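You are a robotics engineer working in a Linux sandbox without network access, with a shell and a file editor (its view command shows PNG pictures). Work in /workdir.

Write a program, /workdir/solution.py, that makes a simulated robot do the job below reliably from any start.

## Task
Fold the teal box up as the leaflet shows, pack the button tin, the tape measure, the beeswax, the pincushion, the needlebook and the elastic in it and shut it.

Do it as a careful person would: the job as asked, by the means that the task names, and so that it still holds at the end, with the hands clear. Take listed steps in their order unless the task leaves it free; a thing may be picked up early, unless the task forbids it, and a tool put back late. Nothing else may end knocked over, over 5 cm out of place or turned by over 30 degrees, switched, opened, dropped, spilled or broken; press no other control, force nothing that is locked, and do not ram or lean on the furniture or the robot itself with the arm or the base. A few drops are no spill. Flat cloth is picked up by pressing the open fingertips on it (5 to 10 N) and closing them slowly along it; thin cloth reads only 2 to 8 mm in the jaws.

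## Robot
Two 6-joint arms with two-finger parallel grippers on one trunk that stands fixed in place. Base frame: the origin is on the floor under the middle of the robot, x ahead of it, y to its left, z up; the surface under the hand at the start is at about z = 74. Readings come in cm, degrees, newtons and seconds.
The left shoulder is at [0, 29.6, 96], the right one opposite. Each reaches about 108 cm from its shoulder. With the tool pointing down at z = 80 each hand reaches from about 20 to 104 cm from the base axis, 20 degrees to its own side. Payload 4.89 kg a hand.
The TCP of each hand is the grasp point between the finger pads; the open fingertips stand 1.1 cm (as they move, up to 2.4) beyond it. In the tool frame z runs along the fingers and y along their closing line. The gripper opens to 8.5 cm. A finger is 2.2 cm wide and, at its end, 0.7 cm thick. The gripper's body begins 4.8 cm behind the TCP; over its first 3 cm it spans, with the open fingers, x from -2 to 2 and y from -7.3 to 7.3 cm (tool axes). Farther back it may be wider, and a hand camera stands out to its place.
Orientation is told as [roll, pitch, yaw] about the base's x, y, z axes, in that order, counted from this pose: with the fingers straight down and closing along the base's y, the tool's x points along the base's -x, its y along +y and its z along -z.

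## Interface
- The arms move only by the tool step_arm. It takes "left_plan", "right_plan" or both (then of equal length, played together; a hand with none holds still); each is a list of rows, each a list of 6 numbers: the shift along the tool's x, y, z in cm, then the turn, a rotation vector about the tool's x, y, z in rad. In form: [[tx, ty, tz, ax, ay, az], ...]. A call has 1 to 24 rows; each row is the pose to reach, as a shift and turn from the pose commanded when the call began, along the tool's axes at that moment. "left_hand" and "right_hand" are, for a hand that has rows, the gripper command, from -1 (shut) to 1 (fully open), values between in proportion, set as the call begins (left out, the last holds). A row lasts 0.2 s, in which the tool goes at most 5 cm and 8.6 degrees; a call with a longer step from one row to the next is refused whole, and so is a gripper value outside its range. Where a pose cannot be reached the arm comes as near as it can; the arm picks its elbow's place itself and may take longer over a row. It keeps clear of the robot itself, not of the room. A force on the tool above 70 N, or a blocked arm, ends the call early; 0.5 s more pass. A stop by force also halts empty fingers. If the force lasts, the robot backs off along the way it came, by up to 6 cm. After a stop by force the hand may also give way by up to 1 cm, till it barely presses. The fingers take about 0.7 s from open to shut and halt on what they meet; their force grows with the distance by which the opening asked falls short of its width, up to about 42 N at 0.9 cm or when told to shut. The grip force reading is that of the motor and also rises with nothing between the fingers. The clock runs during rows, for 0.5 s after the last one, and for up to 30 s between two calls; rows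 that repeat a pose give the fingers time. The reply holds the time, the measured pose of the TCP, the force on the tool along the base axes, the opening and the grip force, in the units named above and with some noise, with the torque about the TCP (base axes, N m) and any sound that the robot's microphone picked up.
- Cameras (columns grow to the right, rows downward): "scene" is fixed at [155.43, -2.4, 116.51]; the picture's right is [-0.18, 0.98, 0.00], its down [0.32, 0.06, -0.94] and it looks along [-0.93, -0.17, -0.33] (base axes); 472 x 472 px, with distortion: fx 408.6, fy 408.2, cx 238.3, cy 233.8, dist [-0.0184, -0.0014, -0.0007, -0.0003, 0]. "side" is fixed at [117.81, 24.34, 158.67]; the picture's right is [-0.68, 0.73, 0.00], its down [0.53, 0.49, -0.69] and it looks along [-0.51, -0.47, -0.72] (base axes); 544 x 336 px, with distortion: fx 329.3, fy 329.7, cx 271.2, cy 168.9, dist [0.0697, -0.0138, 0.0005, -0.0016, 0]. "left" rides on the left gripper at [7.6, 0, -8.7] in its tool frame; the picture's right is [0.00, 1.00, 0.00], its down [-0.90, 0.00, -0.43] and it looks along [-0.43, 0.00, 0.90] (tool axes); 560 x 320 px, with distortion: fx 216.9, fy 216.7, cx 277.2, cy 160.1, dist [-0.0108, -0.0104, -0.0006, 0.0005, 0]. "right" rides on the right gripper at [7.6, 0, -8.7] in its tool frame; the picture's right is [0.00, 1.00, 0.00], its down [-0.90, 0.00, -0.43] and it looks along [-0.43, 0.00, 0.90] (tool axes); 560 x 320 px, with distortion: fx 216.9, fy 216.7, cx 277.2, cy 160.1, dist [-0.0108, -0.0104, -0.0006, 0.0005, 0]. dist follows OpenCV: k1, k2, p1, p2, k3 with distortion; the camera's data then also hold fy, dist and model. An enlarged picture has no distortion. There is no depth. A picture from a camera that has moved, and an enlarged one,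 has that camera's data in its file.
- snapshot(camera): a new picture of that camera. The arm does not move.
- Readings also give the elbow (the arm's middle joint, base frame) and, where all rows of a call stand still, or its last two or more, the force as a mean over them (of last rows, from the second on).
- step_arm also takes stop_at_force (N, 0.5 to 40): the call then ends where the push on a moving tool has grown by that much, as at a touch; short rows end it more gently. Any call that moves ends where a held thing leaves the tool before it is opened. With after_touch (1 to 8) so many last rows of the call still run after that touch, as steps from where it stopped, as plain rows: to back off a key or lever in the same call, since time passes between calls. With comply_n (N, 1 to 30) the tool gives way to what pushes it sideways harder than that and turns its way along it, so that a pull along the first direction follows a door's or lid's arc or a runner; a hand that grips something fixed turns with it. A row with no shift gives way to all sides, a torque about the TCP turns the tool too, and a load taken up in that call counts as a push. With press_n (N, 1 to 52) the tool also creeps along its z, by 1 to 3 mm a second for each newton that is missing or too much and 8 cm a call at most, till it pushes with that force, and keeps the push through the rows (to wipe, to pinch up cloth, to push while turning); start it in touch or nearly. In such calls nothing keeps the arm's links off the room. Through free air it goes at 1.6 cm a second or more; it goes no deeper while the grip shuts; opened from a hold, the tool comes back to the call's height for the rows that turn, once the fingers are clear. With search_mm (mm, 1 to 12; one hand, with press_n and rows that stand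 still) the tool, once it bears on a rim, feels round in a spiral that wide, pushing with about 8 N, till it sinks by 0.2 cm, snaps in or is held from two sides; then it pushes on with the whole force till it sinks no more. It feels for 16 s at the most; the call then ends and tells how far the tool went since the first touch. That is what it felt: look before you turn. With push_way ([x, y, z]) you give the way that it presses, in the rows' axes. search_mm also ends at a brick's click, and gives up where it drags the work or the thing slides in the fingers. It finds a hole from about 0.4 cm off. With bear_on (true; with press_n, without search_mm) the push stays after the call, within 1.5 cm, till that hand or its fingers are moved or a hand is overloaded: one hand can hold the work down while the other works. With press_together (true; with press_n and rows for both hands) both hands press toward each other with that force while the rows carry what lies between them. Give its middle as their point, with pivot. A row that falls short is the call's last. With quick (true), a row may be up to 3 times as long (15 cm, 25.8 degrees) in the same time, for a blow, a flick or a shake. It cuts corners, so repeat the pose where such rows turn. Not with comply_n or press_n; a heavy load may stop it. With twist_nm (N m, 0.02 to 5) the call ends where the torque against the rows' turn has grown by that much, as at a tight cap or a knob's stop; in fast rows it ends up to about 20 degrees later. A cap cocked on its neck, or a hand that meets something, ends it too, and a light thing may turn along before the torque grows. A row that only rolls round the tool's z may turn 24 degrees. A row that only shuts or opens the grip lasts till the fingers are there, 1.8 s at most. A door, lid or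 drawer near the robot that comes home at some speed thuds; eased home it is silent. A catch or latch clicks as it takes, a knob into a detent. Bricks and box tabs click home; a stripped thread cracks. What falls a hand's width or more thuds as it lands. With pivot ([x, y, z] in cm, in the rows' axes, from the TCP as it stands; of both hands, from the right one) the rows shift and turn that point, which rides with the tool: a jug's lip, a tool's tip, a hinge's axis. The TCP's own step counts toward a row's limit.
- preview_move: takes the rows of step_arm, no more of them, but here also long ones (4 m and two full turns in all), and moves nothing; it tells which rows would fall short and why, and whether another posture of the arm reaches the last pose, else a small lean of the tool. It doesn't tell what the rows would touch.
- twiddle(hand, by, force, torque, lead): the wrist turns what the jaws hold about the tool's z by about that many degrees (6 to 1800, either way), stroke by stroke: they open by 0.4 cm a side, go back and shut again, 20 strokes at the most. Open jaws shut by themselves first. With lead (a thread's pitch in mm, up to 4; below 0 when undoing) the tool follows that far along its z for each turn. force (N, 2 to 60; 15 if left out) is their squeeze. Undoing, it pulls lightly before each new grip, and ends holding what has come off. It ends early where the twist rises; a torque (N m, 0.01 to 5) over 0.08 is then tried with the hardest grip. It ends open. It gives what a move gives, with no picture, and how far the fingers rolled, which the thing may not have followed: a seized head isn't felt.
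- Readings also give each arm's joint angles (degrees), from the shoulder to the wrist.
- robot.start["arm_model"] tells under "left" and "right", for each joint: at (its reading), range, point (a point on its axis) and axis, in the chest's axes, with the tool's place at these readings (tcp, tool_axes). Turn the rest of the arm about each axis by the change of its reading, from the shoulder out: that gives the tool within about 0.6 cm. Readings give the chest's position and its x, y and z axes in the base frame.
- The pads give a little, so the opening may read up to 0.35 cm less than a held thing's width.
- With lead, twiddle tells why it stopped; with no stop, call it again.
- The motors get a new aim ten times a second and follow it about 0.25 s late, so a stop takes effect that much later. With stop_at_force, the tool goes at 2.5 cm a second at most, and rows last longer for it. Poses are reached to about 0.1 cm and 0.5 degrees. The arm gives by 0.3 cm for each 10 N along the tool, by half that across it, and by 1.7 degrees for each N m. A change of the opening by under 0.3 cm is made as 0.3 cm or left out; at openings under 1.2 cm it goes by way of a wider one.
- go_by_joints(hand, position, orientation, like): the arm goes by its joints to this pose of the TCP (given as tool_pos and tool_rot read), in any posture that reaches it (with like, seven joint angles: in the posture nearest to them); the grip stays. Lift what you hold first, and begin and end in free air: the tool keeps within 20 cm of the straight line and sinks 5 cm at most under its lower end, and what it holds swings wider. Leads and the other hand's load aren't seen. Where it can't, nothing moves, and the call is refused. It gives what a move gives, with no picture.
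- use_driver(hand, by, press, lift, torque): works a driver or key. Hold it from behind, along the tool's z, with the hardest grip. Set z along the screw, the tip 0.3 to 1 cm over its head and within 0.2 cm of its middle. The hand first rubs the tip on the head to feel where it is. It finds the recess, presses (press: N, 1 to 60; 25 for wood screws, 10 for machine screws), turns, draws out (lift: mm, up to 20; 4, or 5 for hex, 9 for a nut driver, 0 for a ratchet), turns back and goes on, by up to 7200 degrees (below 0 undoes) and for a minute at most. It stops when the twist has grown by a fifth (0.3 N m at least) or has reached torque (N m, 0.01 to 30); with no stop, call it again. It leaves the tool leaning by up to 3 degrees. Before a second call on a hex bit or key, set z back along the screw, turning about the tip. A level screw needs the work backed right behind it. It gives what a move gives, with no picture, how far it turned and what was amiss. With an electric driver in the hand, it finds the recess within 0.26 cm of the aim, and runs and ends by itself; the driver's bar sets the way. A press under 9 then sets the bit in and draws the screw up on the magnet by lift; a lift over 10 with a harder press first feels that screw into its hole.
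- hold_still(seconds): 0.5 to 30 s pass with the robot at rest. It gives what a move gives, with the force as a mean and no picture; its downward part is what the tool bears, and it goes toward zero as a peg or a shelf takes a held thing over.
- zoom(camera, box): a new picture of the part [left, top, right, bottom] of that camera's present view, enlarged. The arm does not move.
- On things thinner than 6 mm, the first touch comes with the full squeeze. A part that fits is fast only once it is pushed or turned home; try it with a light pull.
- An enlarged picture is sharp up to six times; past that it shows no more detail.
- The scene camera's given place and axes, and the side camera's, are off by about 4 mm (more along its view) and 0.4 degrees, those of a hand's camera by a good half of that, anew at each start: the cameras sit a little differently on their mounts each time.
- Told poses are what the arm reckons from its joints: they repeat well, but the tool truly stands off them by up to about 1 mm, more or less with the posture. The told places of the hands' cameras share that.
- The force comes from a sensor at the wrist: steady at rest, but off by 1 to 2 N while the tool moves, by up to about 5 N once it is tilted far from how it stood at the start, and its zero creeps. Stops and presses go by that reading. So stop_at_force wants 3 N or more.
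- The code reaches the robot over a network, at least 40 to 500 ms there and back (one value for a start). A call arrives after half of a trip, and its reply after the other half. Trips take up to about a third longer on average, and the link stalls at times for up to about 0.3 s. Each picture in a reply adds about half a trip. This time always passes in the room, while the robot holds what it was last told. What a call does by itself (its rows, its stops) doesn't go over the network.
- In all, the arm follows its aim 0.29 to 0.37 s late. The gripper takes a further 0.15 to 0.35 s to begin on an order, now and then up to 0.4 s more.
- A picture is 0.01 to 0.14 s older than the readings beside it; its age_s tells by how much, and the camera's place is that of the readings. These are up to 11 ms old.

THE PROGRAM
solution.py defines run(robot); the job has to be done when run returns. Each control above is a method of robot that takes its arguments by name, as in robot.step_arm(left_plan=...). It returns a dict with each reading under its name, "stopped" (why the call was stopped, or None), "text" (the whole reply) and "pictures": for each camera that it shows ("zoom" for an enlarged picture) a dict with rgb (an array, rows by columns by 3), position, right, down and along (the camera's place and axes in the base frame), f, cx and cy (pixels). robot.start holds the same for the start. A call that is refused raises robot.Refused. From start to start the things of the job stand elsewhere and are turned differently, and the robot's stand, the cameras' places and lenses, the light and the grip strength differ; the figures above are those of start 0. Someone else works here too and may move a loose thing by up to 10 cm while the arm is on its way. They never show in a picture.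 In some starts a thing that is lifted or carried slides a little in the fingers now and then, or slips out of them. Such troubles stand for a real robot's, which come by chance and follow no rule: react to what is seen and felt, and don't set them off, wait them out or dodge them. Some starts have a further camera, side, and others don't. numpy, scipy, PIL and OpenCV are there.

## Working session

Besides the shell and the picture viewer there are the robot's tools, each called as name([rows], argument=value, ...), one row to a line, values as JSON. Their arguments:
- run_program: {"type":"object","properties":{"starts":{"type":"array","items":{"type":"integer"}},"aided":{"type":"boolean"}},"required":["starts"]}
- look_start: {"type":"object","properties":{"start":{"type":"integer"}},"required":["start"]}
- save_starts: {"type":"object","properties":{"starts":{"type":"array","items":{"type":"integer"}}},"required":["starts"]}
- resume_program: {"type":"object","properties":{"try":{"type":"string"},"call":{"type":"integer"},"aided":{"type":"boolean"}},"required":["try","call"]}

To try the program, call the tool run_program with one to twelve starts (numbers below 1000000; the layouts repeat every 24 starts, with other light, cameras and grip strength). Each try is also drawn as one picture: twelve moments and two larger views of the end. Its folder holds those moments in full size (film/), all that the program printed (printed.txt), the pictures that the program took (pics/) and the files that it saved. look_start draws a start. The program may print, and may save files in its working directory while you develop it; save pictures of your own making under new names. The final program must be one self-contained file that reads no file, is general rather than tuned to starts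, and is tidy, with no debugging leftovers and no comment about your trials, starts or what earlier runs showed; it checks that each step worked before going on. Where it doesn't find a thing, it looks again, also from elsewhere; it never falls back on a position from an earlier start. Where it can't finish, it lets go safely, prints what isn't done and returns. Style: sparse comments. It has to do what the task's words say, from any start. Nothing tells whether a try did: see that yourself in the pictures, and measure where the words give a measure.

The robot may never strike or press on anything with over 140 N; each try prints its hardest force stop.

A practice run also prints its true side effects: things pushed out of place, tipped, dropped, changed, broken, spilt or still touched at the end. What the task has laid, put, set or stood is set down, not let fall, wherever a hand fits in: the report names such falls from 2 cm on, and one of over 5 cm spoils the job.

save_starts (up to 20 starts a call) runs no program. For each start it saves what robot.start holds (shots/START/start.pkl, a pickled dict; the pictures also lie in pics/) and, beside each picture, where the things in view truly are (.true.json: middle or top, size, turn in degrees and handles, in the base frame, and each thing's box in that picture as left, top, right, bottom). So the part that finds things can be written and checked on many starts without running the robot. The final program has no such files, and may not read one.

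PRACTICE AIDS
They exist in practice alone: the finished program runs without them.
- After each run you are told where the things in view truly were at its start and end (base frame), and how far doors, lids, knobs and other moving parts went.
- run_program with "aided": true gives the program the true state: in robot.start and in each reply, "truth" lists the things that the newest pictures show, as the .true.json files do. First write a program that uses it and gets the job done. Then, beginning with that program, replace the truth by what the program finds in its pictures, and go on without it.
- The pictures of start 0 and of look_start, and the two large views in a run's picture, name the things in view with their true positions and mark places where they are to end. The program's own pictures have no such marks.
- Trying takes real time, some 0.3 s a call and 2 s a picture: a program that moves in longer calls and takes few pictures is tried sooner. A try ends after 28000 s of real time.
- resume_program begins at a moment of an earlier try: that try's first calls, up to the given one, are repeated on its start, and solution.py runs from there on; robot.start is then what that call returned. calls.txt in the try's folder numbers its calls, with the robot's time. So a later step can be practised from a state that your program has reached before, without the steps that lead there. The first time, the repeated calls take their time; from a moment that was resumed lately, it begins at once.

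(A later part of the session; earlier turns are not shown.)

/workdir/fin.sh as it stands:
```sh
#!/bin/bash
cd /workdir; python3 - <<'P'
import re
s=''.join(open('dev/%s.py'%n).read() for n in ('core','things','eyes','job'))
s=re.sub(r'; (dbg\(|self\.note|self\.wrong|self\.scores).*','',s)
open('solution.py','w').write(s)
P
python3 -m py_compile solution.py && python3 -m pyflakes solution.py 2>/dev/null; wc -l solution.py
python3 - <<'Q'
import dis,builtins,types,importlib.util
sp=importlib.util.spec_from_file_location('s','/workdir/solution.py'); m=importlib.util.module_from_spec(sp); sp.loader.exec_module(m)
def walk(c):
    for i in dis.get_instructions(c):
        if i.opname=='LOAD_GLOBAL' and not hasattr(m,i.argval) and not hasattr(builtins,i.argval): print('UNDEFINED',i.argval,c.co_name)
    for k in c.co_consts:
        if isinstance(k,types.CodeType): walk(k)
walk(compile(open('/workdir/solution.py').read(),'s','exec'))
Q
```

run_program(starts=[2412,8,14,21,0,17,113,2409,6,2408], aided=true)

```text
start 2412: the program ran to its end; ended at 100 s after 52 calls; force stops 0; side effects: kit box is still touched; picture: runs/069_start2412/film.png
truly, at the start (base frame, cm): teal box middle [61.9, -18.3, 74.3], turned 67.0 degrees; button tin middle [102.0, -31.0, 75.9], turned 180.0 degrees; teal box inside top [61.7, -18.3, 74.4], turned 67.0 degrees; tape measure middle [93.0, -22.0, 75.8], turned 180.0 degrees; beeswax middle [102.0, -13.0, 75.8], turned 180.0 degrees; pincushion middle [93.0, -31.0, 75.9], turned 180.0 degrees; needlebook middle [102.0, -22.1, 75.8], turned -176.0 degrees; elastic middle [93.0, -13.0, 75.8], turned 177.0 degrees; helicopter leaflet middle [48.0, -48.9, 87.3], turned 0.0 degrees; teal box right lid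 wing middle [45.4, 0.7, 74.3], turned to 0.0 degrees (shut 90.0, open 0.0); teal box right back ear middle [56.2, -2.7, 74.3], turned to 0.0 degrees (shut 90.0, open 0.0); teal box left side middle [57.2, -29.7, 74.3], turned to 0.0 degrees (shut 90.0, open 0.0); teal box left front ear middle [67.6, -34.0, 74.3], turned to -0.0 degrees (shut 90.0, open 0.0); teal box left back ear middle [46.8, -25.4, 74.3], turned to 0.0 degrees (shut 90.0, open 0.0); teal box right side middle [66.6, -7.0, 74.3], turned to 0.0 degrees (shut 90.0, open 0.0); teal box front wall middle [72.3, -22.7, 74.3], turned to -0.0 degrees (shut 90.0, open 0.0)
truly, at the end (base frame, cm): teal box middle [59.8, -7.4, 74.3], turned 88.0 degrees; button tin middle [102.0, -31.0, 75.9], turned 180.0 degrees; teal box inside top [59.6, -7.4, 74.4], turned 88.0 degrees; tape measure middle [93.0, -22.0, 75.8], turned 180.0 degrees; beeswax middle [102.0, -13.0, 75.8], turned 180.0 degrees; pincushion middle [93.0, -31.0, 75.9], turned 180.0 degrees; needlebook middle [102.0, -22.1, 75.8], turned -176.0 degrees; elastic middle [93.0, -13.0, 75.8], turned 177.0 degrees; teal box left side middle [59.4, -19.7, 74.3], turned to 0.0 degrees (shut 90.0, open 0.0); teal box back wall middle [48.5, -7.0, 74.3], turned to 0.0 degrees (shut 90.0, open 0.0); teal box front wall middle [71.1, -7.8, 74.3], turned to -0.0 degrees (shut 90.0, open 0.0); teal box left back ear middle [48.1, -19.3, 74.3], turned to 0.0 degrees (shut 90.0, open 0.0); teal box right side middle [60.2, 2.5, 76.9], turned to 85.9 degrees (shut 90.0, open 0.0); teal box left front ear middle [70.6, -20.1, 74.3], turned to 0.0 degrees (shut 90.0, open 0.0); teal box wall top middle [74.1, -7.9, 74.3], turned to 0.0 degrees (shut 90.0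, open 0.0); teal box inner wall middle [77.0, -8.0, 74.3], turned to 0.0 degrees (shut 90.0, open 0.0)
truly, parts that move: teal box right lid wing turns from 90 (shut) to 0 (open) degrees: 0 at the start, 0 to 0 on the way, 0 at the end; teal box right back ear turns from 90 (shut) to 0 (open) degrees: 0 at the start, -47.8 to 0 on the way, -21.2 at the end; teal box left side turns from 90 (shut) to 0 (open) degrees: 0 at the start, 0 to 0 on the way, 0 at the end; teal box left front ear turns from 90 (shut) to 0 (open) degrees: -0 at the start, -0 to -0 on the way, 0 at the end; teal box left back ear turns from 90 (shut) to 0 (open) degrees: 0 at the start, 0 to 0 on the way, 0 at the end; teal box right side turns from 90 (shut) to 0 (open) degrees: 0 at the start, -0.7 to 151.9 on the way, 85.9 at the end; teal box front wall turns from 90 (shut) to 0 (open) degrees: -0 at the start, -0 to -0 on the way, -0 at the end; teal box back wall turns from 90 (shut) to 0 (open) degrees: -0 at the start, -0 to -0 on the way, 0 at the end
END

start 8: the program ran to its end; ended at 100 s after 51 calls; force stops 0; side effects: kit box is still touched; picture: runs/069_start8/film.png
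truly, at the start (base frame, cm): teal box middle [68.4, -23.3, 74.3], turned 80.0 degrees; button tin middle [107.0, -36.0, 75.9], turned -180.0 degrees; teal box inside top [68.2, -23.3, 74.4], turned 80.0 degrees; tape measure middle [98.0, -27.0, 75.8], turned -180.0 degrees; beeswax middle [107.0, -18.0, 75.8], turned -180.0 degrees; pincushion middle [98.0, -36.0, 75.9], turned -180.0 degrees; needlebook middle [107.0, -27.0, 75.8], turned -176.0 degrees; elastic middle [98.0, -18.0, 75.8], turned 177.0 degrees; helicopter leaflet middle [53.0, -53.9, 87.3], turned 0.0 degrees; teal box left back ear middle [55.1, -33.4, 74.3], turned to 0.0 degrees (shut 90.0, open 0.0); teal box left side middle [66.2, -35.4, 74.3], turned to 0.0 degrees (shut 90.0, open 0.0); teal box left lid wing middle [44.3, -30.4, 74.3], turned to 0.0 degrees (shut 90.0, open 0.0); lower rotor middle [67.5, -67.3, 74.7], turned 0.0 degrees; teal box left front ear middle [77.3, -37.4, 74.3], turned to -0.0 degrees (shut 90.0, open 0.0); teal box back wall middle [57.3, -21.3, 74.3], turned to -0.0 degrees (shut 90.0, open 0.0); teal box right lid wing middle [48.3, -8.2, 74.3], turned to 0.0 degrees (shut 90.0, open 0.0)
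truly, at the end (base frame, cm): teal box middle [62.2, -11.6, 74.3], turned 90.0 degrees; button tin middle [107.0, -36.0, 75.9], turned -180.0 degrees; teal box inside top [62.0, -11.6, 74.4], turned 90.0 degrees; tape measure middle [98.0, -27.0, 75.8], turned -180.0 degrees; beeswax middle [107.0, -18.0, 75.8], turned -180.0 degrees; pincushion middle [98.0, -36.0, 75.9], turned -180.0 degrees; needlebook middle [107.0, -27.0, 75.8], turned -176.0 degrees; elastic middle [98.0, -18.0, 75.8], turned 177.0 degrees; teal box left side middle [62.2, -23.9, 74.3], turned to 0.0 degrees (shut 90.0, open 0.0); teal box back wall middle [50.9, -11.6, 74.3], turned to 0.0 degrees (shut 90.0, open 0.0); teal box front wall middle [73.5, -11.6, 74.3], turned to -0.0 degrees (shut 90.0, open 0.0); teal box left back ear middle [50.9, -23.9, 74.3], turned to 0.0 degrees (shut 90.0, open 0.0); teal box left front ear middle [73.4, -23.9, 74.3], turned to 0.0 degrees (shut 90.0, open 0.0); teal box right side middle [62.2, -1.9, 76.9], turned to 87.9 degrees (shut 90.0, open 0.0); teal box wall top middle [76.5, -11.6, 74.3], turned to 0.0 degrees (shut 90.0, open 0.0); teal box inner wall middle [79.4, -11.6, 74.3], turned to 0.0 degrees (shut 90.0, open 0.0)
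truly, parts that move: teal box left back ear turns from 90 (shut) to 0 (open) degrees: 0 at the start, 0 to 0 on the way, 0 at the end; teal box left side turns from 90 (shut) to 0 (open) degrees: 0 at the start, 0 to 0 on the way, 0 at the end; teal box left lid wing turns from 90 (shut) to 0 (open) degrees: 0 at the start, 0 to 0.1 on the way, 0.1 at the end; teal box left front ear turns from 90 (shut) to 0 (open) degrees: -0 at the start, -0 to -0 on the way, 0 at the end; teal box back wall turns from 90 (shut) to 0 (open) degrees: -0 at the start, -0 to -0 on the way, 0 at the end; teal box right lid wing turns from 90 (shut) to 0 (open) degrees: 0 at the start, 0 to 0.1 on the way, 0.1 at the end; teal box right back ear turns from 90 (shut) to 0 (open) degrees: 0 at the start, -61.2 to 0 on the way, -29.9 at the end; teal box right side turns from 90 (shut) to 0 (open) degrees: 0 at the start, -1.7 to 155.7 on the way, 87.9 at the end
END

start 14: the program ran to its end; ended at 78 s after 41 calls; force stops 0; side effects: kit box is still touched; picture: runs/069_start14/film.png
truly, at the start (base frame, cm): teal box middle [64.0, -13.4, 74.3], turned 78.0 degrees; button tin middle [102.0, -31.0, 75.9], turned -180.0 degrees; teal box inside top [63.9, -13.4, 74.4], turned 78.0 degrees; tape measure middle [93.0, -22.0, 75.8], turned -180.0 degrees; beeswax middle [102.0, -13.0, 75.8], turned -180.0 degrees; pincushion middle [93.0, -31.0, 75.9], turned -180.0 degrees; needlebook middle [102.0, -22.0, 75.8], turned -176.0 degrees; elastic middle [93.0, -13.0, 75.8], turned 177.0 degrees; helicopter leaflet middle [48.0, -48.9, 87.3], turned 0.0 degrees; lower rotor middle [62.5, -62.3, 74.7], turned 0.0 degrees; teal box right back ear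 middle [55.5, 0.9, 74.3], turned to 0.0 degrees (shut 90.0, open 0.0); helicopter frame middle [56.5, -68.5, 75.8], turned 0.0 degrees; teal box left side middle [61.5, -25.5, 74.3], turned to 0.0 degrees (shut 90.0, open 0.0); teal box right lid wing middle [44.4, 2.2, 74.3], turned to 0.0 degrees (shut 90.0, open 0.0); teal box right side middle [66.6, -1.4, 74.3], turned to 0.0 degrees (shut 90.0, open 0.0); teal box left back ear middle [50.5, -23.1, 74.3], turned to 0.0 degrees (shut 90.0, open 0.0)
truly, at the end (base frame, cm): teal box middle [60.4, -7.5, 74.3], turned 89.0 degrees; button tin middle [102.0, -31.0, 75.9], turned -180.0 degrees; teal box inside top [60.3, -7.5, 74.4], turned 89.0 degrees; tape measure middle [93.0, -22.0, 75.8], turned -180.0 degrees; beeswax middle [102.0, -13.0, 75.8], turned -180.0 degrees; pincushion middle [93.0, -31.0, 75.9], turned -180.0 degrees; needlebook middle [102.0, -22.0, 75.8], turned -176.0 degrees; elastic middle [93.0, -13.0, 75.8], turned 177.0 degrees; teal box left side middle [60.1, -19.8, 74.3], turned to 0.0 degrees (shut 90.0, open 0.0); teal box back wall middle [49.1, -7.2, 74.3], turned to 0.0 degrees (shut 90.0, open 0.0); teal box front wall middle [71.8, -7.8, 74.3], turned to -0.0 degrees (shut 90.0, open 0.0); teal box left back ear middle [48.9, -19.5, 74.3], turned to 0.0 degrees (shut 90.0, open 0.0); teal box right side middle [60.7, 2.3, 76.9], turned to 86.5 degrees (shut 90.0, open 0.0); teal box left front ear middle [71.4, -20.1, 74.3], turned to 0.0 degrees (shut 90.0, open 0.0); teal box wall top middle [74.7, -7.9, 74.3], turned to 0.0 degrees (shut 90.0, open 0.0); teal box inner wall middle [77.7, -7.9, 74.3], turned to 0.0 degrees (shut 90.0, open 0.0)
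truly, parts that move: teal box right back ear turns from 90 (shut) to 0 (open) degrees: 0 at the start, -52.4 to 0 on the way, -24.1 at the end; teal box left side turns from 90 (shut) to 0 (open) degrees: 0 at the start, 0 to 0 on the way, 0 at the end; teal box right lid wing turns from 90 (shut) to 0 (open) degrees: 0 at the start, 0 to 0.1 on the way, 0.1 at the end; teal box right side turns from 90 (shut) to 0 (open) degrees: 0 at the start, -1.2 to 153.1 on the way, 86.5 at the end; teal box left back ear turns from 90 (shut) to 0 (open) degrees: 0 at the start, 0 to 0 on the way, 0 at the end; teal box back wall turns from 90 (shut) to 0 (open) degrees: -0 at the start, -0 to -0 on the way, 0 at the end; teal box lid turns from 90 (shut) to 0 (open) degrees: -0 at the start, -0 to -0 on the way, 0 at the end; teal box lid flap turns from 90 (shut) to 0 (open) degrees: 0 at the start, 0 to 0 on the way, 0 at the end
END

start 21: the program ran to its end; ended at 96 s after 50 calls; force stops 0; side effects: kit box is still touched; picture: runs/069_start21/film.png
truly, at the start (base frame, cm): teal box middle [64.3, -21.3, 74.3], turned 108.0 degrees; button tin middle [102.0, -31.0, 75.9], turned -180.0 degrees; teal box inside top [64.1, -21.3, 74.5], turned 108.0 degrees; tape measure middle [93.0, -22.0, 75.8], turned -180.0 degrees; beeswax middle [102.0, -13.0, 75.8], turned -180.0 degrees; pincushion middle [93.0, -31.0, 75.9], turned -180.0 degrees; needlebook middle [102.0, -22.0, 75.8], turned -176.0 degrees; elastic middle [93.0, -13.0, 75.8], turned 177.0 degrees; helicopter leaflet middle [48.0, -48.9, 87.3], turned 0.0 degrees; teal box right side middle [60.4, -9.6, 74.3], turned to 0.1 degrees (shut 90.0, open 0.0); teal box left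 lid wing middle [46.5, -39.1, 74.4], turned to 0.0 degrees (shut 90.0, open 0.0); teal box right front ear middle [71.1, -6.1, 74.3], turned to 0.1 degrees (shut 90.0, open 0.0); teal box right back ear middle [49.7, -13.2, 74.3], turned to 0.0 degrees (shut 90.0, open 0.0); teal box left back ear middle [57.5, -36.5, 74.4], turned to 0.0 degrees (shut 90.0, open 0.0); teal box lid middle [43.3, -28.3, 74.4], turned to 0.0 degrees (shut 90.0, open 0.0); teal box back wall middle [53.6, -24.9, 74.4], turned to 0.0 degrees (shut 90.0, open 0.0)
truly, at the end (base frame, cm): teal box middle [59.7, -6.7, 74.3], turned 90.0 degrees; button tin middle [102.0, -31.0, 75.9], turned -180.0 degrees; teal box inside top [59.5, -6.7, 74.4], turned 90.0 degrees; tape measure middle [93.0, -22.0, 75.8], turned -180.0 degrees; beeswax middle [102.0, -13.0, 75.8], turned -180.0 degrees; pincushion middle [93.0, -31.0, 75.9], turned -180.0 degrees; needlebook middle [102.0, -22.0, 75.8], turned -176.0 degrees; elastic middle [93.0, -13.0, 75.8], turned 177.0 degrees; teal box left side middle [59.7, -19.0, 74.3], turned to 0.0 degrees (shut 90.0, open 0.0); teal box back wall middle [48.4, -6.7, 74.3], turned to 0.0 degrees (shut 90.0, open 0.0); teal box front wall middle [71.0, -6.7, 74.3], turned to -0.0 degrees (shut 90.0, open 0.0); teal box left back ear middle [48.5, -19.0, 74.3], turned to 0.0 degrees (shut 90.0, open 0.0); teal box right side middle [59.7, 3.0, 76.9], turned to 88.1 degrees (shut 90.0, open 0.0); teal box left front ear middle [71.0, -19.0, 74.3], turned to 0.3 degrees (shut 90.0, open 0.0); teal box wall top middle [74.0, -6.7, 74.3], turned to 0.0 degrees (shut 90.0, open 0.0); teal box inner wall middle [77.0, -6.7, 74.3], turned to 0.0 degrees (shut 90.0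, open 0.0)
truly, parts that move: teal box right side turns from 90 (shut) to 0 (open) degrees: 0.1 at the start, -0.2 to 155.9 on the way, 88.1 at the end; teal box left lid wing turns from 90 (shut) to 0 (open) degrees: 0 at the start, 0 to 1.3 on the way, 1.3 at the end; teal box right front ear turns from 90 (shut) to 0 (open) degrees: 0.1 at the start, -61.8 to 0.2 on the way, -30.6 at the end; teal box right back ear turns from 90 (shut) to 0 (open) degrees: 0 at the start, -61.7 to 0 on the way, -30.6 at the end; teal box left back ear turns from 90 (shut) to 0 (open) degrees: 0 at the start, 0 to 0 on the way, 0 at the end; teal box lid turns from 90 (shut) to 0 (open) degrees: 0 at the start, 0 to 0.7 on the way, 0 at the end; teal box back wall turns from 90 (shut) to 0 (open) degrees: 0 at the start, 0 to 0 on the way, 0 at the end; teal box front wall turns from 90 (shut) to 0 (open) degrees: -0 at the start, -0 to -0 on the way, -0 at the end
END

start 0: the program ran to its end; ended at 110 s after 50 calls; force stops 0; side effects: kit box is still touched; picture: runs/069_start0/film.png
truly, at the start (base frame, cm): teal box middle [63.5, -22.9, 74.4], turned 101.0 degrees; button tin middle [102.0, -31.0, 75.9], turned 180.0 degrees; teal box inside top [63.3, -22.9, 74.5], turned 101.0 degrees; tape measure middle [93.0, -22.0, 75.8], turned 180.0 degrees; beeswax middle [102.0, -13.0, 75.8], turned 180.0 degrees; pincushion middle [93.0, -31.0, 75.9], turned 180.0 degrees; needlebook middle [102.0, -22.1, 75.8], turned -176.0 degrees; elastic middle [93.0, -13.0, 75.8], turned 177.0 degrees; helicopter leaflet middle [48.0, -48.9, 87.3], turned 0.0 degrees; lower rotor middle [62.5, -62.3, 74.7], turned 0.0 degrees; teal box left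 back ear middle [54.7, -37.1, 74.4], turned to 0.0 degrees (shut 90.0, open 0.0); helicopter frame middle [56.5, -68.5, 75.8], turned 0.0 degrees; teal box left lid wing middle [43.5, -38.2, 74.4], turned to 0.0 degrees (shut 90.0, open 0.0); teal box left side middle [65.8, -35.0, 74.4], turned to 0.0 degrees (shut 90.0, open 0.0); teal box right back ear middle [50.1, -13.0, 74.3], turned to 0.0 degrees (shut 90.0, open 0.0)
truly, at the end (base frame, cm): teal box middle [59.9, -6.8, 74.3], turned 90.0 degrees; button tin middle [102.0, -31.0, 75.9], turned 180.0 degrees; teal box inside top [59.8, -6.8, 74.4], turned 90.0 degrees; tape measure middle [93.0, -22.0, 75.8], turned 180.0 degrees; beeswax middle [102.0, -13.0, 75.8], turned 180.0 degrees; pincushion middle [93.0, -31.0, 75.9], turned 180.0 degrees; needlebook middle [102.0, -22.1, 75.8], turned -176.0 degrees; elastic middle [93.0, -13.0, 75.8], turned 177.0 degrees; teal box left side middle [60.0, -19.1, 74.3], turned to 0.7 degrees (shut 90.0, open 0.0); teal box back wall middle [48.6, -6.8, 74.3], turned to 0.0 degrees (shut 90.0, open 0.0); teal box front wall middle [71.3, -6.7, 74.3], turned to -0.0 degrees (shut 90.0, open 0.0); teal box left back ear middle [48.7, -19.1, 74.3], turned to 0.8 degrees (shut 90.0, open 0.0); teal box left front ear middle [71.2, -19.0, 74.3], turned to 0.2 degrees (shut 90.0, open 0.0); teal box right side middle [59.9, 3.0, 76.9], turned to 87.6 degrees (shut 90.0, open 0.0); teal box wall top middle [74.2, -6.7, 74.3], turned to 0.0 degrees (shut 90.0, open 0.0); teal box inner wall middle [77.2, -6.7, 74.3], turned to 0.0 degrees (shut 90.0, open 0.0)
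truly, parts that move: teal box left back ear turns from 90 (shut) to 0 (open) degrees: 0 at the start, 0 to 1.4 on the way, 0.8 at the end; teal box left lid wing turns from 90 (shut) to 0 (open) degrees: 0 at the start, 0 to 1.8 on the way, 1.3 at the end; teal box left side turns from 90 (shut) to 0 (open) degrees: 0 at the start, 0 to 0.7 on the way, 0.7 at the end; teal box right back ear turns from 90 (shut) to 0 (open) degrees: 0 at the start, -54.7 to 0 on the way, -26.5 at the end; teal box right side turns from 90 (shut) to 0 (open) degrees: 0.1 at the start, -0.5 to 153.8 on the way, 87.6 at the end; teal box right front ear turns from 90 (shut) to 0 (open) degrees: 0 at the start, -54.8 to 0.2 on the way, -26.5 at the end; teal box right lid wing turns from 90 (shut) to 0 (open) degrees: 0 at the start, 0 to 0.3 on the way, 0.3 at the end; teal box back wall turns from 90 (shut) to 0 (open) degrees: 0 at the start, -0.2 to 0 on the way, 0 at the end
END

start 17: the program ran to its end; ended at 125 s after 59 calls; force stops 0; side effects: kit box is still touched; picture: runs/069_start17/film.png
truly, at the start (base frame, cm): teal box middle [60.7, 26.5, 74.3], turned 103.0 degrees; button tin middle [101.1, 43.2, 75.9], turned -135.0 degrees; teal box inside top [60.5, 26.5, 74.4], turned 103.0 degrees; tape measure middle [88.4, 43.2, 75.8], turned -135.0 degrees; beeswax middle [88.4, 55.9, 75.8], turned -135.0 degrees; pincushion middle [94.7, 36.8, 75.9], turned -135.0 degrees; needlebook middle [94.8, 49.5, 75.8], turned -131.0 degrees; elastic middle [82.0, 49.5, 75.8], turned -138.0 degrees; teal box left lid wing middle [41.4, 10.4, 74.3], turned to 0.0 degrees (shut 90.0, open 0.0); teal box left back ear middle [52.6, 12.0, 74.3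], turned to 0.0 degrees (shut 90.0, open 0.0); teal box right side middle [57.9, 38.5, 74.3], turned to 0.0 degrees (shut 90.0, open 0.0); teal box right back ear middle [46.9, 35.9, 74.3], turned to 0.0 degrees (shut 90.0, open 0.0); teal box lid middle [39.2, 21.5, 74.3], turned to -0.0 degrees (shut 90.0, open 0.0); teal box back wall middle [49.7, 23.9, 74.3], turned to -0.0 degrees (shut 90.0, open 0.0); teal box right front ear middle [68.8, 41.1, 74.3], turned to -0.0 degrees (shut 90.0, open 0.0); teal box left side middle [63.5, 14.6, 74.3], turned to -0.0 degrees (shut 90.0, open 0.0)
truly, at the end (base frame, cm): teal box middle [54.4, 26.6, 74.3], turned 134.0 degrees; button tin middle [101.1, 43.2, 75.9], turned -135.0 degrees; teal box inside top [54.3, 26.4, 74.4], turned 134.0 degrees; tape measure middle [88.4, 43.2, 75.8], turned -135.0 degrees; beeswax middle [88.4, 55.9, 75.8], turned -135.0 degrees; pincushion middle [94.7, 36.8, 75.9], turned -135.0 degrees; needlebook middle [94.8, 49.5, 75.8], turned -131.0 degrees; elastic middle [82.0, 49.5, 75.8], turned -138.0 degrees; teal box left side middle [63.0, 17.7, 74.3], turned to 0.0 degrees (shut 90.0, open 0.0); teal box back wall middle [46.3, 18.7, 74.3], turned to 0.0 degrees (shut 90.0, open 0.0); teal box front wall middle [62.6, 34.4, 74.3], turned to -0.0 degrees (shut 90.0, open 0.0); teal box left back ear middle [54.9, 9.9, 74.3], turned to 0.0 degrees (shut 90.0, open 0.0); teal box right side middle [47.7, 33.6, 76.9], turned to 88.5 degrees (shut 90.0, open 0.0); teal box left front ear middle [71.1, 25.5, 74.3], turned to 0.0 degrees (shut 90.0, open 0.0); teal box wall top middle [64.7, 36.5, 74.3], turned to 0.0 degrees (shut 90.0, open 0.0); teal box inner wall middle [66.8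, 38.5, 74.3], turned to -0.0 degrees (shut 90.0, open 0.0)
truly, parts that move: teal box left lid wing turns from 90 (shut) to 0 (open) degrees: 0 at the start, 0 to 0.1 on the way, 0.1 at the end; teal box left back ear turns from 90 (shut) to 0 (open) degrees: 0 at the start, 0 to 0 on the way, 0 at the end; teal box right side turns from 90 (shut) to 0 (open) degrees: 0 at the start, 0 to 155.9 on the way, 88.5 at the end; teal box right back ear turns from 90 (shut) to 0 (open) degrees: 0 at the start, -61.8 to 0 on the way, -31 at the end; teal box lid turns from 90 (shut) to 0 (open) degrees: -0 at the start, -0 to -0 on the way, 0 at the end; teal box back wall turns from 90 (shut) to 0 (open) degrees: -0 at the start, -0 to -0 on the way, 0 at the end; teal box right front ear turns from 90 (shut) to 0 (open) degrees: -0 at the start, -61.8 to -0 on the way, -31 at the end; teal box left side turns from 90 (shut) to 0 (open) degrees: -0 at the start, -0 to -0 on the way, 0 at the end
END

start 113: the program ran to its end; ended at 123 s after 63 calls; force stops 0; side effects: kit box is still touched; picture: runs/069_start113/film.png
truly, at the start (base frame, cm): teal box middle [60.7, 26.5, 74.3], turned 103.0 degrees; button tin middle [101.1, 43.2, 75.9], turned -135.0 degrees; teal box inside top [60.5, 26.5, 74.4], turned 103.0 degrees; tape measure middle [88.4, 43.2, 75.8], turned -135.0 degrees; beeswax middle [88.4, 55.9, 75.8], turned -135.0 degrees; pincushion middle [94.7, 36.8, 75.9], turned -135.0 degrees; needlebook middle [94.8, 49.5, 75.8], turned -131.0 degrees; elastic middle [82.0, 49.5, 75.8], turned -138.0 degrees; teal box right back ear middle [46.9, 35.9, 74.3], turned to 0.0 degrees (shut 90.0, open 0.0); teal box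 right side middle [57.9, 38.5, 74.3], turned to 0.0 degrees (shut 90.0, open 0.0); teal box right lid wing middle [36.3, 32.3, 74.3], turned to 0.0 degrees (shut 90.0, open 0.0); teal box left lid wing middle [41.4, 10.4, 74.3], turned to 0.0 degrees (shut 90.0, open 0.0); teal box left back ear middle [52.6, 12.0, 74.3], turned to 0.0 degrees (shut 90.0, open 0.0); teal box right front ear middle [68.8, 41.1, 74.3], turned to -0.0 degrees (shut 90.0, open 0.0); teal box back wall middle [49.7, 23.9, 74.3], turned to -0.0 degrees (shut 90.0, open 0.0); teal box lid middle [39.2, 21.5, 74.3], turned to -0.0 degrees (shut 90.0, open 0.0)
truly, at the end (base frame, cm): teal box middle [54.3, 26.4, 74.3], turned 133.0 degrees; button tin middle [101.1, 43.2, 75.9], turned -135.0 degrees; teal box inside top [54.2, 26.3, 74.4], turned 133.0 degrees; tape measure middle [88.4, 43.2, 75.8], turned -135.0 degrees; beeswax middle [88.4, 55.9, 75.8], turned -135.0 degrees; pincushion middle [94.7, 36.8, 75.9], turned -135.0 degrees; needlebook middle [94.8, 49.5, 75.8], turned -131.0 degrees; elastic middle [82.0, 49.5, 75.8], turned -138.0 degrees; teal box left side middle [62.8, 17.4, 74.3], turned to 0.0 degrees (shut 90.0, open 0.0); teal box front wall middle [62.6, 34.1, 74.3], turned to 0.0 degrees (shut 90.0, open 0.0); teal box back wall middle [46.1, 18.6, 74.3], turned to 0.0 degrees (shut 90.0, open 0.0); teal box left front ear middle [71.0, 25.1, 74.3], turned to 0.0 degrees (shut 90.0, open 0.0); teal box left back ear middle [54.6, 9.7, 74.3], turned to 0.0 degrees (shut 90.0, open 0.0); teal box right side middle [47.7, 33.4, 76.9], turned to 88.8 degrees (shut 90.0, open 0.0); teal box wall top middle [64.7, 36.2, 74.3], turned to 0.0 degrees (shut 90.0, open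 0.0); teal box inner wall middle [66.9, 38.2, 74.3], turned to 0.0 degrees (shut 90.0, open 0.0)
truly, parts that move: teal box right back ear turns from 90 (shut) to 0 (open) degrees: 0 at the start, -64.9 to 0 on the way, -32.7 at the end; teal box right side turns from 90 (shut) to 0 (open) degrees: 0 at the start, 0 to 156.8 on the way, 88.8 at the end; teal box right lid wing turns from 90 (shut) to 0 (open) degrees: 0 at the start, 0 to 0.1 on the way, 0.1 at the end; teal box left lid wing turns from 90 (shut) to 0 (open) degrees: 0 at the start, 0 to 0.1 on the way, 0.1 at the end; teal box left back ear turns from 90 (shut) to 0 (open) degrees: 0 at the start, 0 to 0 on the way, 0 at the end; teal box right front ear turns from 90 (shut) to 0 (open) degrees: -0 at the start, -64.9 to -0 on the way, -32.7 at the end; teal box back wall turns from 90 (shut) to 0 (open) degrees: -0 at the start, -0 to -0 on the way, 0 at the end; teal box lid turns from 90 (shut) to 0 (open) degrees: -0 at the start, -0 to -0 on the way, 0 at the end
END

start 2409: the program ran to its end; ended at 107 s after 50 calls; force stops 0; side effects: kit box is still touched; picture: runs/069_start2409/film.png
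truly, at the start (base frame, cm): teal box middle [61.5, -12.3, 74.3], turned 75.0 degrees; button tin middle [102.0, -31.0, 75.9], turned -180.0 degrees; teal box inside top [61.4, -12.2, 74.4], turned 75.0 degrees; tape measure middle [93.0, -22.0, 75.8], turned -180.0 degrees; beeswax middle [102.0, -13.0, 75.8], turned -180.0 degrees; pincushion middle [93.0, -31.0, 75.9], turned -180.0 degrees; needlebook middle [102.0, -22.0, 75.8], turned -176.0 degrees; elastic middle [93.0, -13.0, 75.8], turned 177.0 degrees; helicopter leaflet middle [48.0, -48.9, 87.3], turned 0.0 degrees; teal box right back ear middle [53.9, 2.5, 74.3], turned to 0.0 degrees (shut 90.0, open 0.0); teal box right side middle [64.8, -0.4, 74.3], turned to -0.0 degrees (shut 90.0, open 0.0); teal box right lid wing middle [42.8, 4.5, 74.3], turned to 0.0 degrees (shut 90.0, open 0.0); teal box back wall middle [50.6, -9.3, 74.3], turned to -0.0 degrees (shut 90.0, open 0.0); teal box lid middle [40.2, -6.5, 74.3], turned to -0.0 degrees (shut 90.0, open 0.0); lower rotor middle [62.5, -62.3, 74.7], turned 0.0 degrees; teal box right front ear middle [75.6, -3.4, 74.3], turned to -0.0 degrees (shut 90.0, open 0.0)
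truly, at the end (base frame, cm): teal box middle [60.0, -6.8, 74.3], turned 89.0 degrees; button tin middle [102.0, -31.0, 75.9], turned -180.0 degrees; teal box inside top [59.8, -6.8, 74.4], turned 89.0 degrees; tape measure middle [93.0, -22.0, 75.8], turned -180.0 degrees; beeswax middle [102.0, -13.0, 75.8], turned -180.0 degrees; pincushion middle [93.0, -31.0, 75.9], turned -180.0 degrees; needlebook middle [102.0, -22.0, 75.8], turned -176.0 degrees; elastic middle [93.0, -13.0, 75.8], turned 177.0 degrees; teal box left side middle [59.8, -19.2, 74.3], turned to 0.0 degrees (shut 90.0, open 0.0); teal box back wall middle [48.7, -6.6, 74.3], turned to 0.0 degrees (shut 90.0, open 0.0); teal box front wall middle [71.3, -7.0, 74.3], turned to -0.0 degrees (shut 90.0, open 0.0); teal box left back ear middle [48.5, -18.9, 74.3], turned to 0.0 degrees (shut 90.0, open 0.0); teal box right side middle [60.2, 2.9, 76.9], turned to 87.5 degrees (shut 90.0, open 0.0); teal box left front ear middle [71.0, -19.3, 74.3], turned to 0.0 degrees (shut 90.0, open 0.0); teal box wall top middle [74.3, -7.1, 74.3], turned to 0.0 degrees (shut 90.0, open 0.0); teal box inner wall middle [77.3, -7.1, 74.3], turned to 0.0 degrees (shut 90.0, open 0.0)
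truly, parts that move: teal box right back ear turns from 90 (shut) to 0 (open) degrees: 0 at the start, -54.7 to 0 on the way, -26.4 at the end; teal box right side turns from 90 (shut) to 0 (open) degrees: -0 at the start, -0.4 to 153.8 on the way, 87.5 at the end; teal box right lid wing turns from 90 (shut) to 0 (open) degrees: 0 at the start, 0 to 0 on the way, 0 at the end; teal box back wall turns from 90 (shut) to 0 (open) degrees: -0 at the start, -0 to -0 on the way, 0 at the end; teal box lid turns from 90 (shut) to 0 (open) degrees: -0 at the start, -0 to -0 on the way, 0 at the end; teal box right front ear turns from 90 (shut) to 0 (open) degrees: -0 at the start, -54.8 to -0 on the way, -26.4 at the end; teal box front wall turns from 90 (shut) to 0 (open) degrees: -0 at the start, -0 to -0 on the way, -0 at the end; teal box left front ear turns from 90 (shut) to 0 (open) degrees: -0 at the start, -0 to -0 on the way, 0 at the end
END

start 6: the program ran to its end; ended at 99 s after 50 calls; force stops 0; side effects: kit box is still touched; picture: runs/069_start6/film.png
truly, at the start (base frame, cm): teal box middle [62.8, -22.0, 74.3], turned 105.0 degrees; button tin middle [102.0, -36.0, 75.9], turned -180.0 degrees; teal box inside top [62.7, -22.0, 74.4], turned 105.0 degrees; tape measure middle [93.0, -27.0, 75.8], turned -180.0 degrees; beeswax middle [102.0, -18.0, 75.8], turned -180.0 degrees; pincushion middle [93.0, -36.0, 75.9], turned -180.0 degrees; needlebook middle [102.0, -27.0, 75.8], turned -176.0 degrees; elastic middle [93.0, -18.0, 75.8], turned 177.0 degrees; helicopter leaflet middle [48.0, -53.9, 87.3], turned 0.0 degrees; teal box left lid wing middle [44.1, -38.7, 74.3], turned to 0.0 degrees (shut 90.0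, open 0.0); teal box left back ear middle [55.2, -36.8, 74.3], turned to 0.0 degrees (shut 90.0, open 0.0); teal box lid middle [41.5, -27.8, 74.3], turned to 0.0 degrees (shut 90.0, open 0.0); teal box back wall middle [51.9, -24.9, 74.3], turned to -0.0 degrees (shut 90.0, open 0.0); teal box lid flap middle [31.5, -30.5, 74.3], turned to 0.0 degrees (shut 90.0, open 0.0); teal box left side middle [66.1, -33.9, 74.3], turned to 0.0 degrees (shut 90.0, open 0.0); teal box right lid wing middle [38.2, -17.0, 74.3], turned to 0.0 degrees (shut 90.0, open 0.0)
truly, at the end (base frame, cm): teal box middle [59.9, -11.7, 74.3], turned 91.0 degrees; button tin middle [102.0, -36.0, 75.9], turned -180.0 degrees; teal box inside top [59.8, -11.7, 74.4], turned 91.0 degrees; tape measure middle [93.0, -27.0, 75.8], turned -180.0 degrees; beeswax middle [102.0, -18.0, 75.8], turned -180.0 degrees; pincushion middle [93.0, -36.0, 75.9], turned -180.0 degrees; needlebook middle [102.0, -27.0, 75.8], turned -176.0 degrees; elastic middle [93.0, -18.0, 75.8], turned 177.0 degrees; teal box left side middle [60.1, -24.1, 74.3], turned to 0.0 degrees (shut 90.0, open 0.0); teal box back wall middle [48.6, -11.9, 74.3], turned to 0.0 degrees (shut 90.0, open 0.0); teal box front wall middle [71.3, -11.6, 74.3], turned to -0.0 degrees (shut 90.0, open 0.0); teal box left back ear middle [48.8, -24.2, 74.3], turned to 0.0 degrees (shut 90.0, open 0.0); teal box right side middle [59.8, -1.9, 76.9], turned to 87.0 degrees (shut 90.0, open 0.0); teal box left front ear middle [71.3, -23.9, 74.3], turned to 0.0 degrees (shut 90.0, open 0.0); teal box wall top middle [74.3, -11.6, 74.3], turned to 0.0 degrees (shut 90.0, open 0.0); teal box inner wall middle [77.2, -11.6, 74.3], turned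 to 0.0 degrees (shut 90.0, open 0.0)
truly, parts that move: teal box left lid wing turns from 90 (shut) to 0 (open) degrees: 0 at the start, 0 to 0.1 on the way, 0.1 at the end; teal box left back ear turns from 90 (shut) to 0 (open) degrees: 0 at the start, 0 to 0 on the way, 0 at the end; teal box lid turns from 90 (shut) to 0 (open) degrees: 0 at the start, 0 to 0 on the way, 0 at the end; teal box back wall turns from 90 (shut) to 0 (open) degrees: -0 at the start, -0 to -0 on the way, 0 at the end; teal box lid flap turns from 90 (shut) to 0 (open) degrees: 0 at the start, 0 to 0 on the way, 0 at the end; teal box left side turns from 90 (shut) to 0 (open) degrees: 0 at the start, 0 to 0 on the way, 0 at the end; teal box right lid wing turns from 90 (shut) to 0 (open) degrees: 0 at the start, 0 to 0 on the way, 0 at the end; teal box right side turns from 90 (shut) to 0 (open) degrees: 0 at the start, -1.3 to 153.9 on the way, 87 at the end
END

start 2408: the program ran to its end; ended at 99 s after 52 calls; force stops 0; side effects: kit box is still touched; picture: runs/069_start2408/film.png
truly, at the start (base frame, cm): teal box middle [68.4, -23.3, 74.3], turned 80.0 degrees; button tin middle [107.0, -36.0, 75.9], turned -180.0 degrees; teal box inside top [68.2, -23.3, 74.4], turned 80.0 degrees; tape measure middle [98.0, -27.0, 75.8], turned -180.0 degrees; beeswax middle [107.0, -18.0, 75.8], turned -180.0 degrees; pincushion middle [98.0, -36.0, 75.9], turned -180.0 degrees; needlebook middle [107.0, -27.0, 75.8], turned -176.0 degrees; elastic middle [98.0, -18.0, 75.8], turned 177.0 degrees; teal box right back ear middle [59.5, -9.2, 74.3], turned to 0.0 degrees (shut 90.0, open 0.0); teal box right lid wing middle [48.3, -8.2, 74.3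], turned to 0.0 degrees (shut 90.0, open 0.0); teal box left lid wing middle [44.3, -30.4, 74.3], turned to 0.0 degrees (shut 90.0, open 0.0); helicopter leaflet middle [53.0, -53.9, 87.3], turned 0.0 degrees; teal box left back ear middle [55.1, -33.4, 74.3], turned to 0.0 degrees (shut 90.0, open 0.0); teal box lid middle [46.6, -19.4, 74.3], turned to 0.0 degrees (shut 90.0, open 0.0); teal box back wall middle [57.3, -21.3, 74.3], turned to -0.0 degrees (shut 90.0, open 0.0); teal box right side middle [70.6, -11.2, 74.3], turned to 0.0 degrees (shut 90.0, open 0.0)
truly, at the end (base frame, cm): teal box middle [62.1, -11.7, 74.3], turned 90.0 degrees; button tin middle [107.0, -36.0, 75.9], turned -180.0 degrees; teal box inside top [62.0, -11.7, 74.4], turned 90.0 degrees; tape measure middle [98.0, -27.0, 75.8], turned -180.0 degrees; beeswax middle [107.0, -18.0, 75.8], turned -180.0 degrees; pincushion middle [98.0, -36.0, 75.9], turned -180.0 degrees; needlebook middle [107.0, -27.0, 75.8], turned -176.0 degrees; elastic middle [98.0, -18.0, 75.8], turned 177.0 degrees; teal box left side middle [62.1, -24.0, 74.3], turned to 0.0 degrees (shut 90.0, open 0.0); teal box back wall middle [50.8, -11.7, 74.3], turned to 0.0 degrees (shut 90.0, open 0.0); teal box front wall middle [73.5, -11.7, 74.3], turned to -0.0 degrees (shut 90.0, open 0.0); teal box left back ear middle [50.9, -24.0, 74.3], turned to 0.0 degrees (shut 90.0, open 0.0); teal box right side middle [62.1, -1.9, 76.9], turned to 87.0 degrees (shut 90.0, open 0.0); teal box left front ear middle [73.4, -24.0, 74.3], turned to 0.0 degrees (shut 90.0, open 0.0); teal box wall top middle [76.5, -11.7, 74.3], turned to 0.0 degrees (shut 90.0, open 0.0); teal box inner wall middle [79.4, -11.7, 74.3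], turned to 0.0 degrees (shut 90.0, open 0.0)
truly, parts that move: teal box right back ear turns from 90 (shut) to 0 (open) degrees: 0 at the start, -56.2 to 0 on the way, -26.5 at the end; teal box right lid wing turns from 90 (shut) to 0 (open) degrees: 0 at the start, 0 to 0 on the way, 0 at the end; teal box left lid wing turns from 90 (shut) to 0 (open) degrees: 0 at the start, 0 to 0 on the way, 0 at the end; teal box left back ear turns from 90 (shut) to 0 (open) degrees: 0 at the start, 0 to 0 on the way, 0 at the end; teal box lid turns from 90 (shut) to 0 (open) degrees: 0 at the start, 0 to 0 on the way, 0 at the end; teal box back wall turns from 90 (shut) to 0 (open) degrees: -0 at the start, -0 to -0 on the way, 0 at the end; teal box right side turns from 90 (shut) to 0 (open) degrees: 0 at the start, -1.1 to 154.2 on the way, 87 at the end; teal box right front ear turns from 90 (shut) to 0 (open) degrees: -0 at the start, -56.2 to -0 on the way, -26.6 at the end
END
```

```bash
cd /workdir; for d in runs/069_*; do echo "$d $(grep -E 'lifted' $d/log.txt | tr -s ' ' | tr '\n' '|')"; done; ./fin.sh; grep -n -E 'dbg|self\.note|self\.wrong|self\.scores|truth|open\(' solution.py; awk 'length>135' solution.py | wc -l; grep -n '#' solution.py
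```

```text
runs/069_start0  lifted P=27 N=1|
runs/069_start113  lifted P=27 N=0|
runs/069_start14  lifted P=25 N=0|
runs/069_start17  lifted P=27 N=0|
runs/069_start21  lifted P=26 N=0|
runs/069_start2408  lifted P=27 N=0|
runs/069_start2409  lifted P=28 N=0|
runs/069_start2412  lifted P=27 N=0|
runs/069_start6  lifted P=27 N=0|
runs/069_start8  lifted P=27 N=0|
1588 solution.py
0
199:                # Card that slides between the fingers counts as a lost hold; the way goes on.
280:# The box's shape
372:# Pictures
529:    # The mat and the flat blank
562:    # Fitting the card's shape to a picture
670:    # The things
738:    # Moving about
855:    # Placing the blank
893:        # The blank is worked along the mat's free side, as near as leaves the arms room behind the lid and beside it.
922:            # The card lags a little behind the fingers.
946:    # Folding
957:            # The lean keeps all but the fingertip's leading edge off the mat.
964:            # The edge overhangs the table.
1050:            # The finger rises as it goes, which carries the ear's tip over the slots in the floor.
1155:            # The tabs drag on the floor: pulling out and up works them toward their slots.
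1276:        # The corner that is held while the lid is shut has to stand on the mat, and clear of the leaflets.
1283:    # Packing
1457:    # Shutting
1495:            # Only the fingertip goes behind the lid at first, so that the flap stays out of the fingers' links.
1498:            # A left hand keeps to the left, from under the right arm's elbow.
```

```bash
cd /workdir; cp solution.py dev/solution_070.py; mkdir -p dev/v070; cp dev/{core,things,eyes,job}.py dev/v070/
```

```text
(no output)
```

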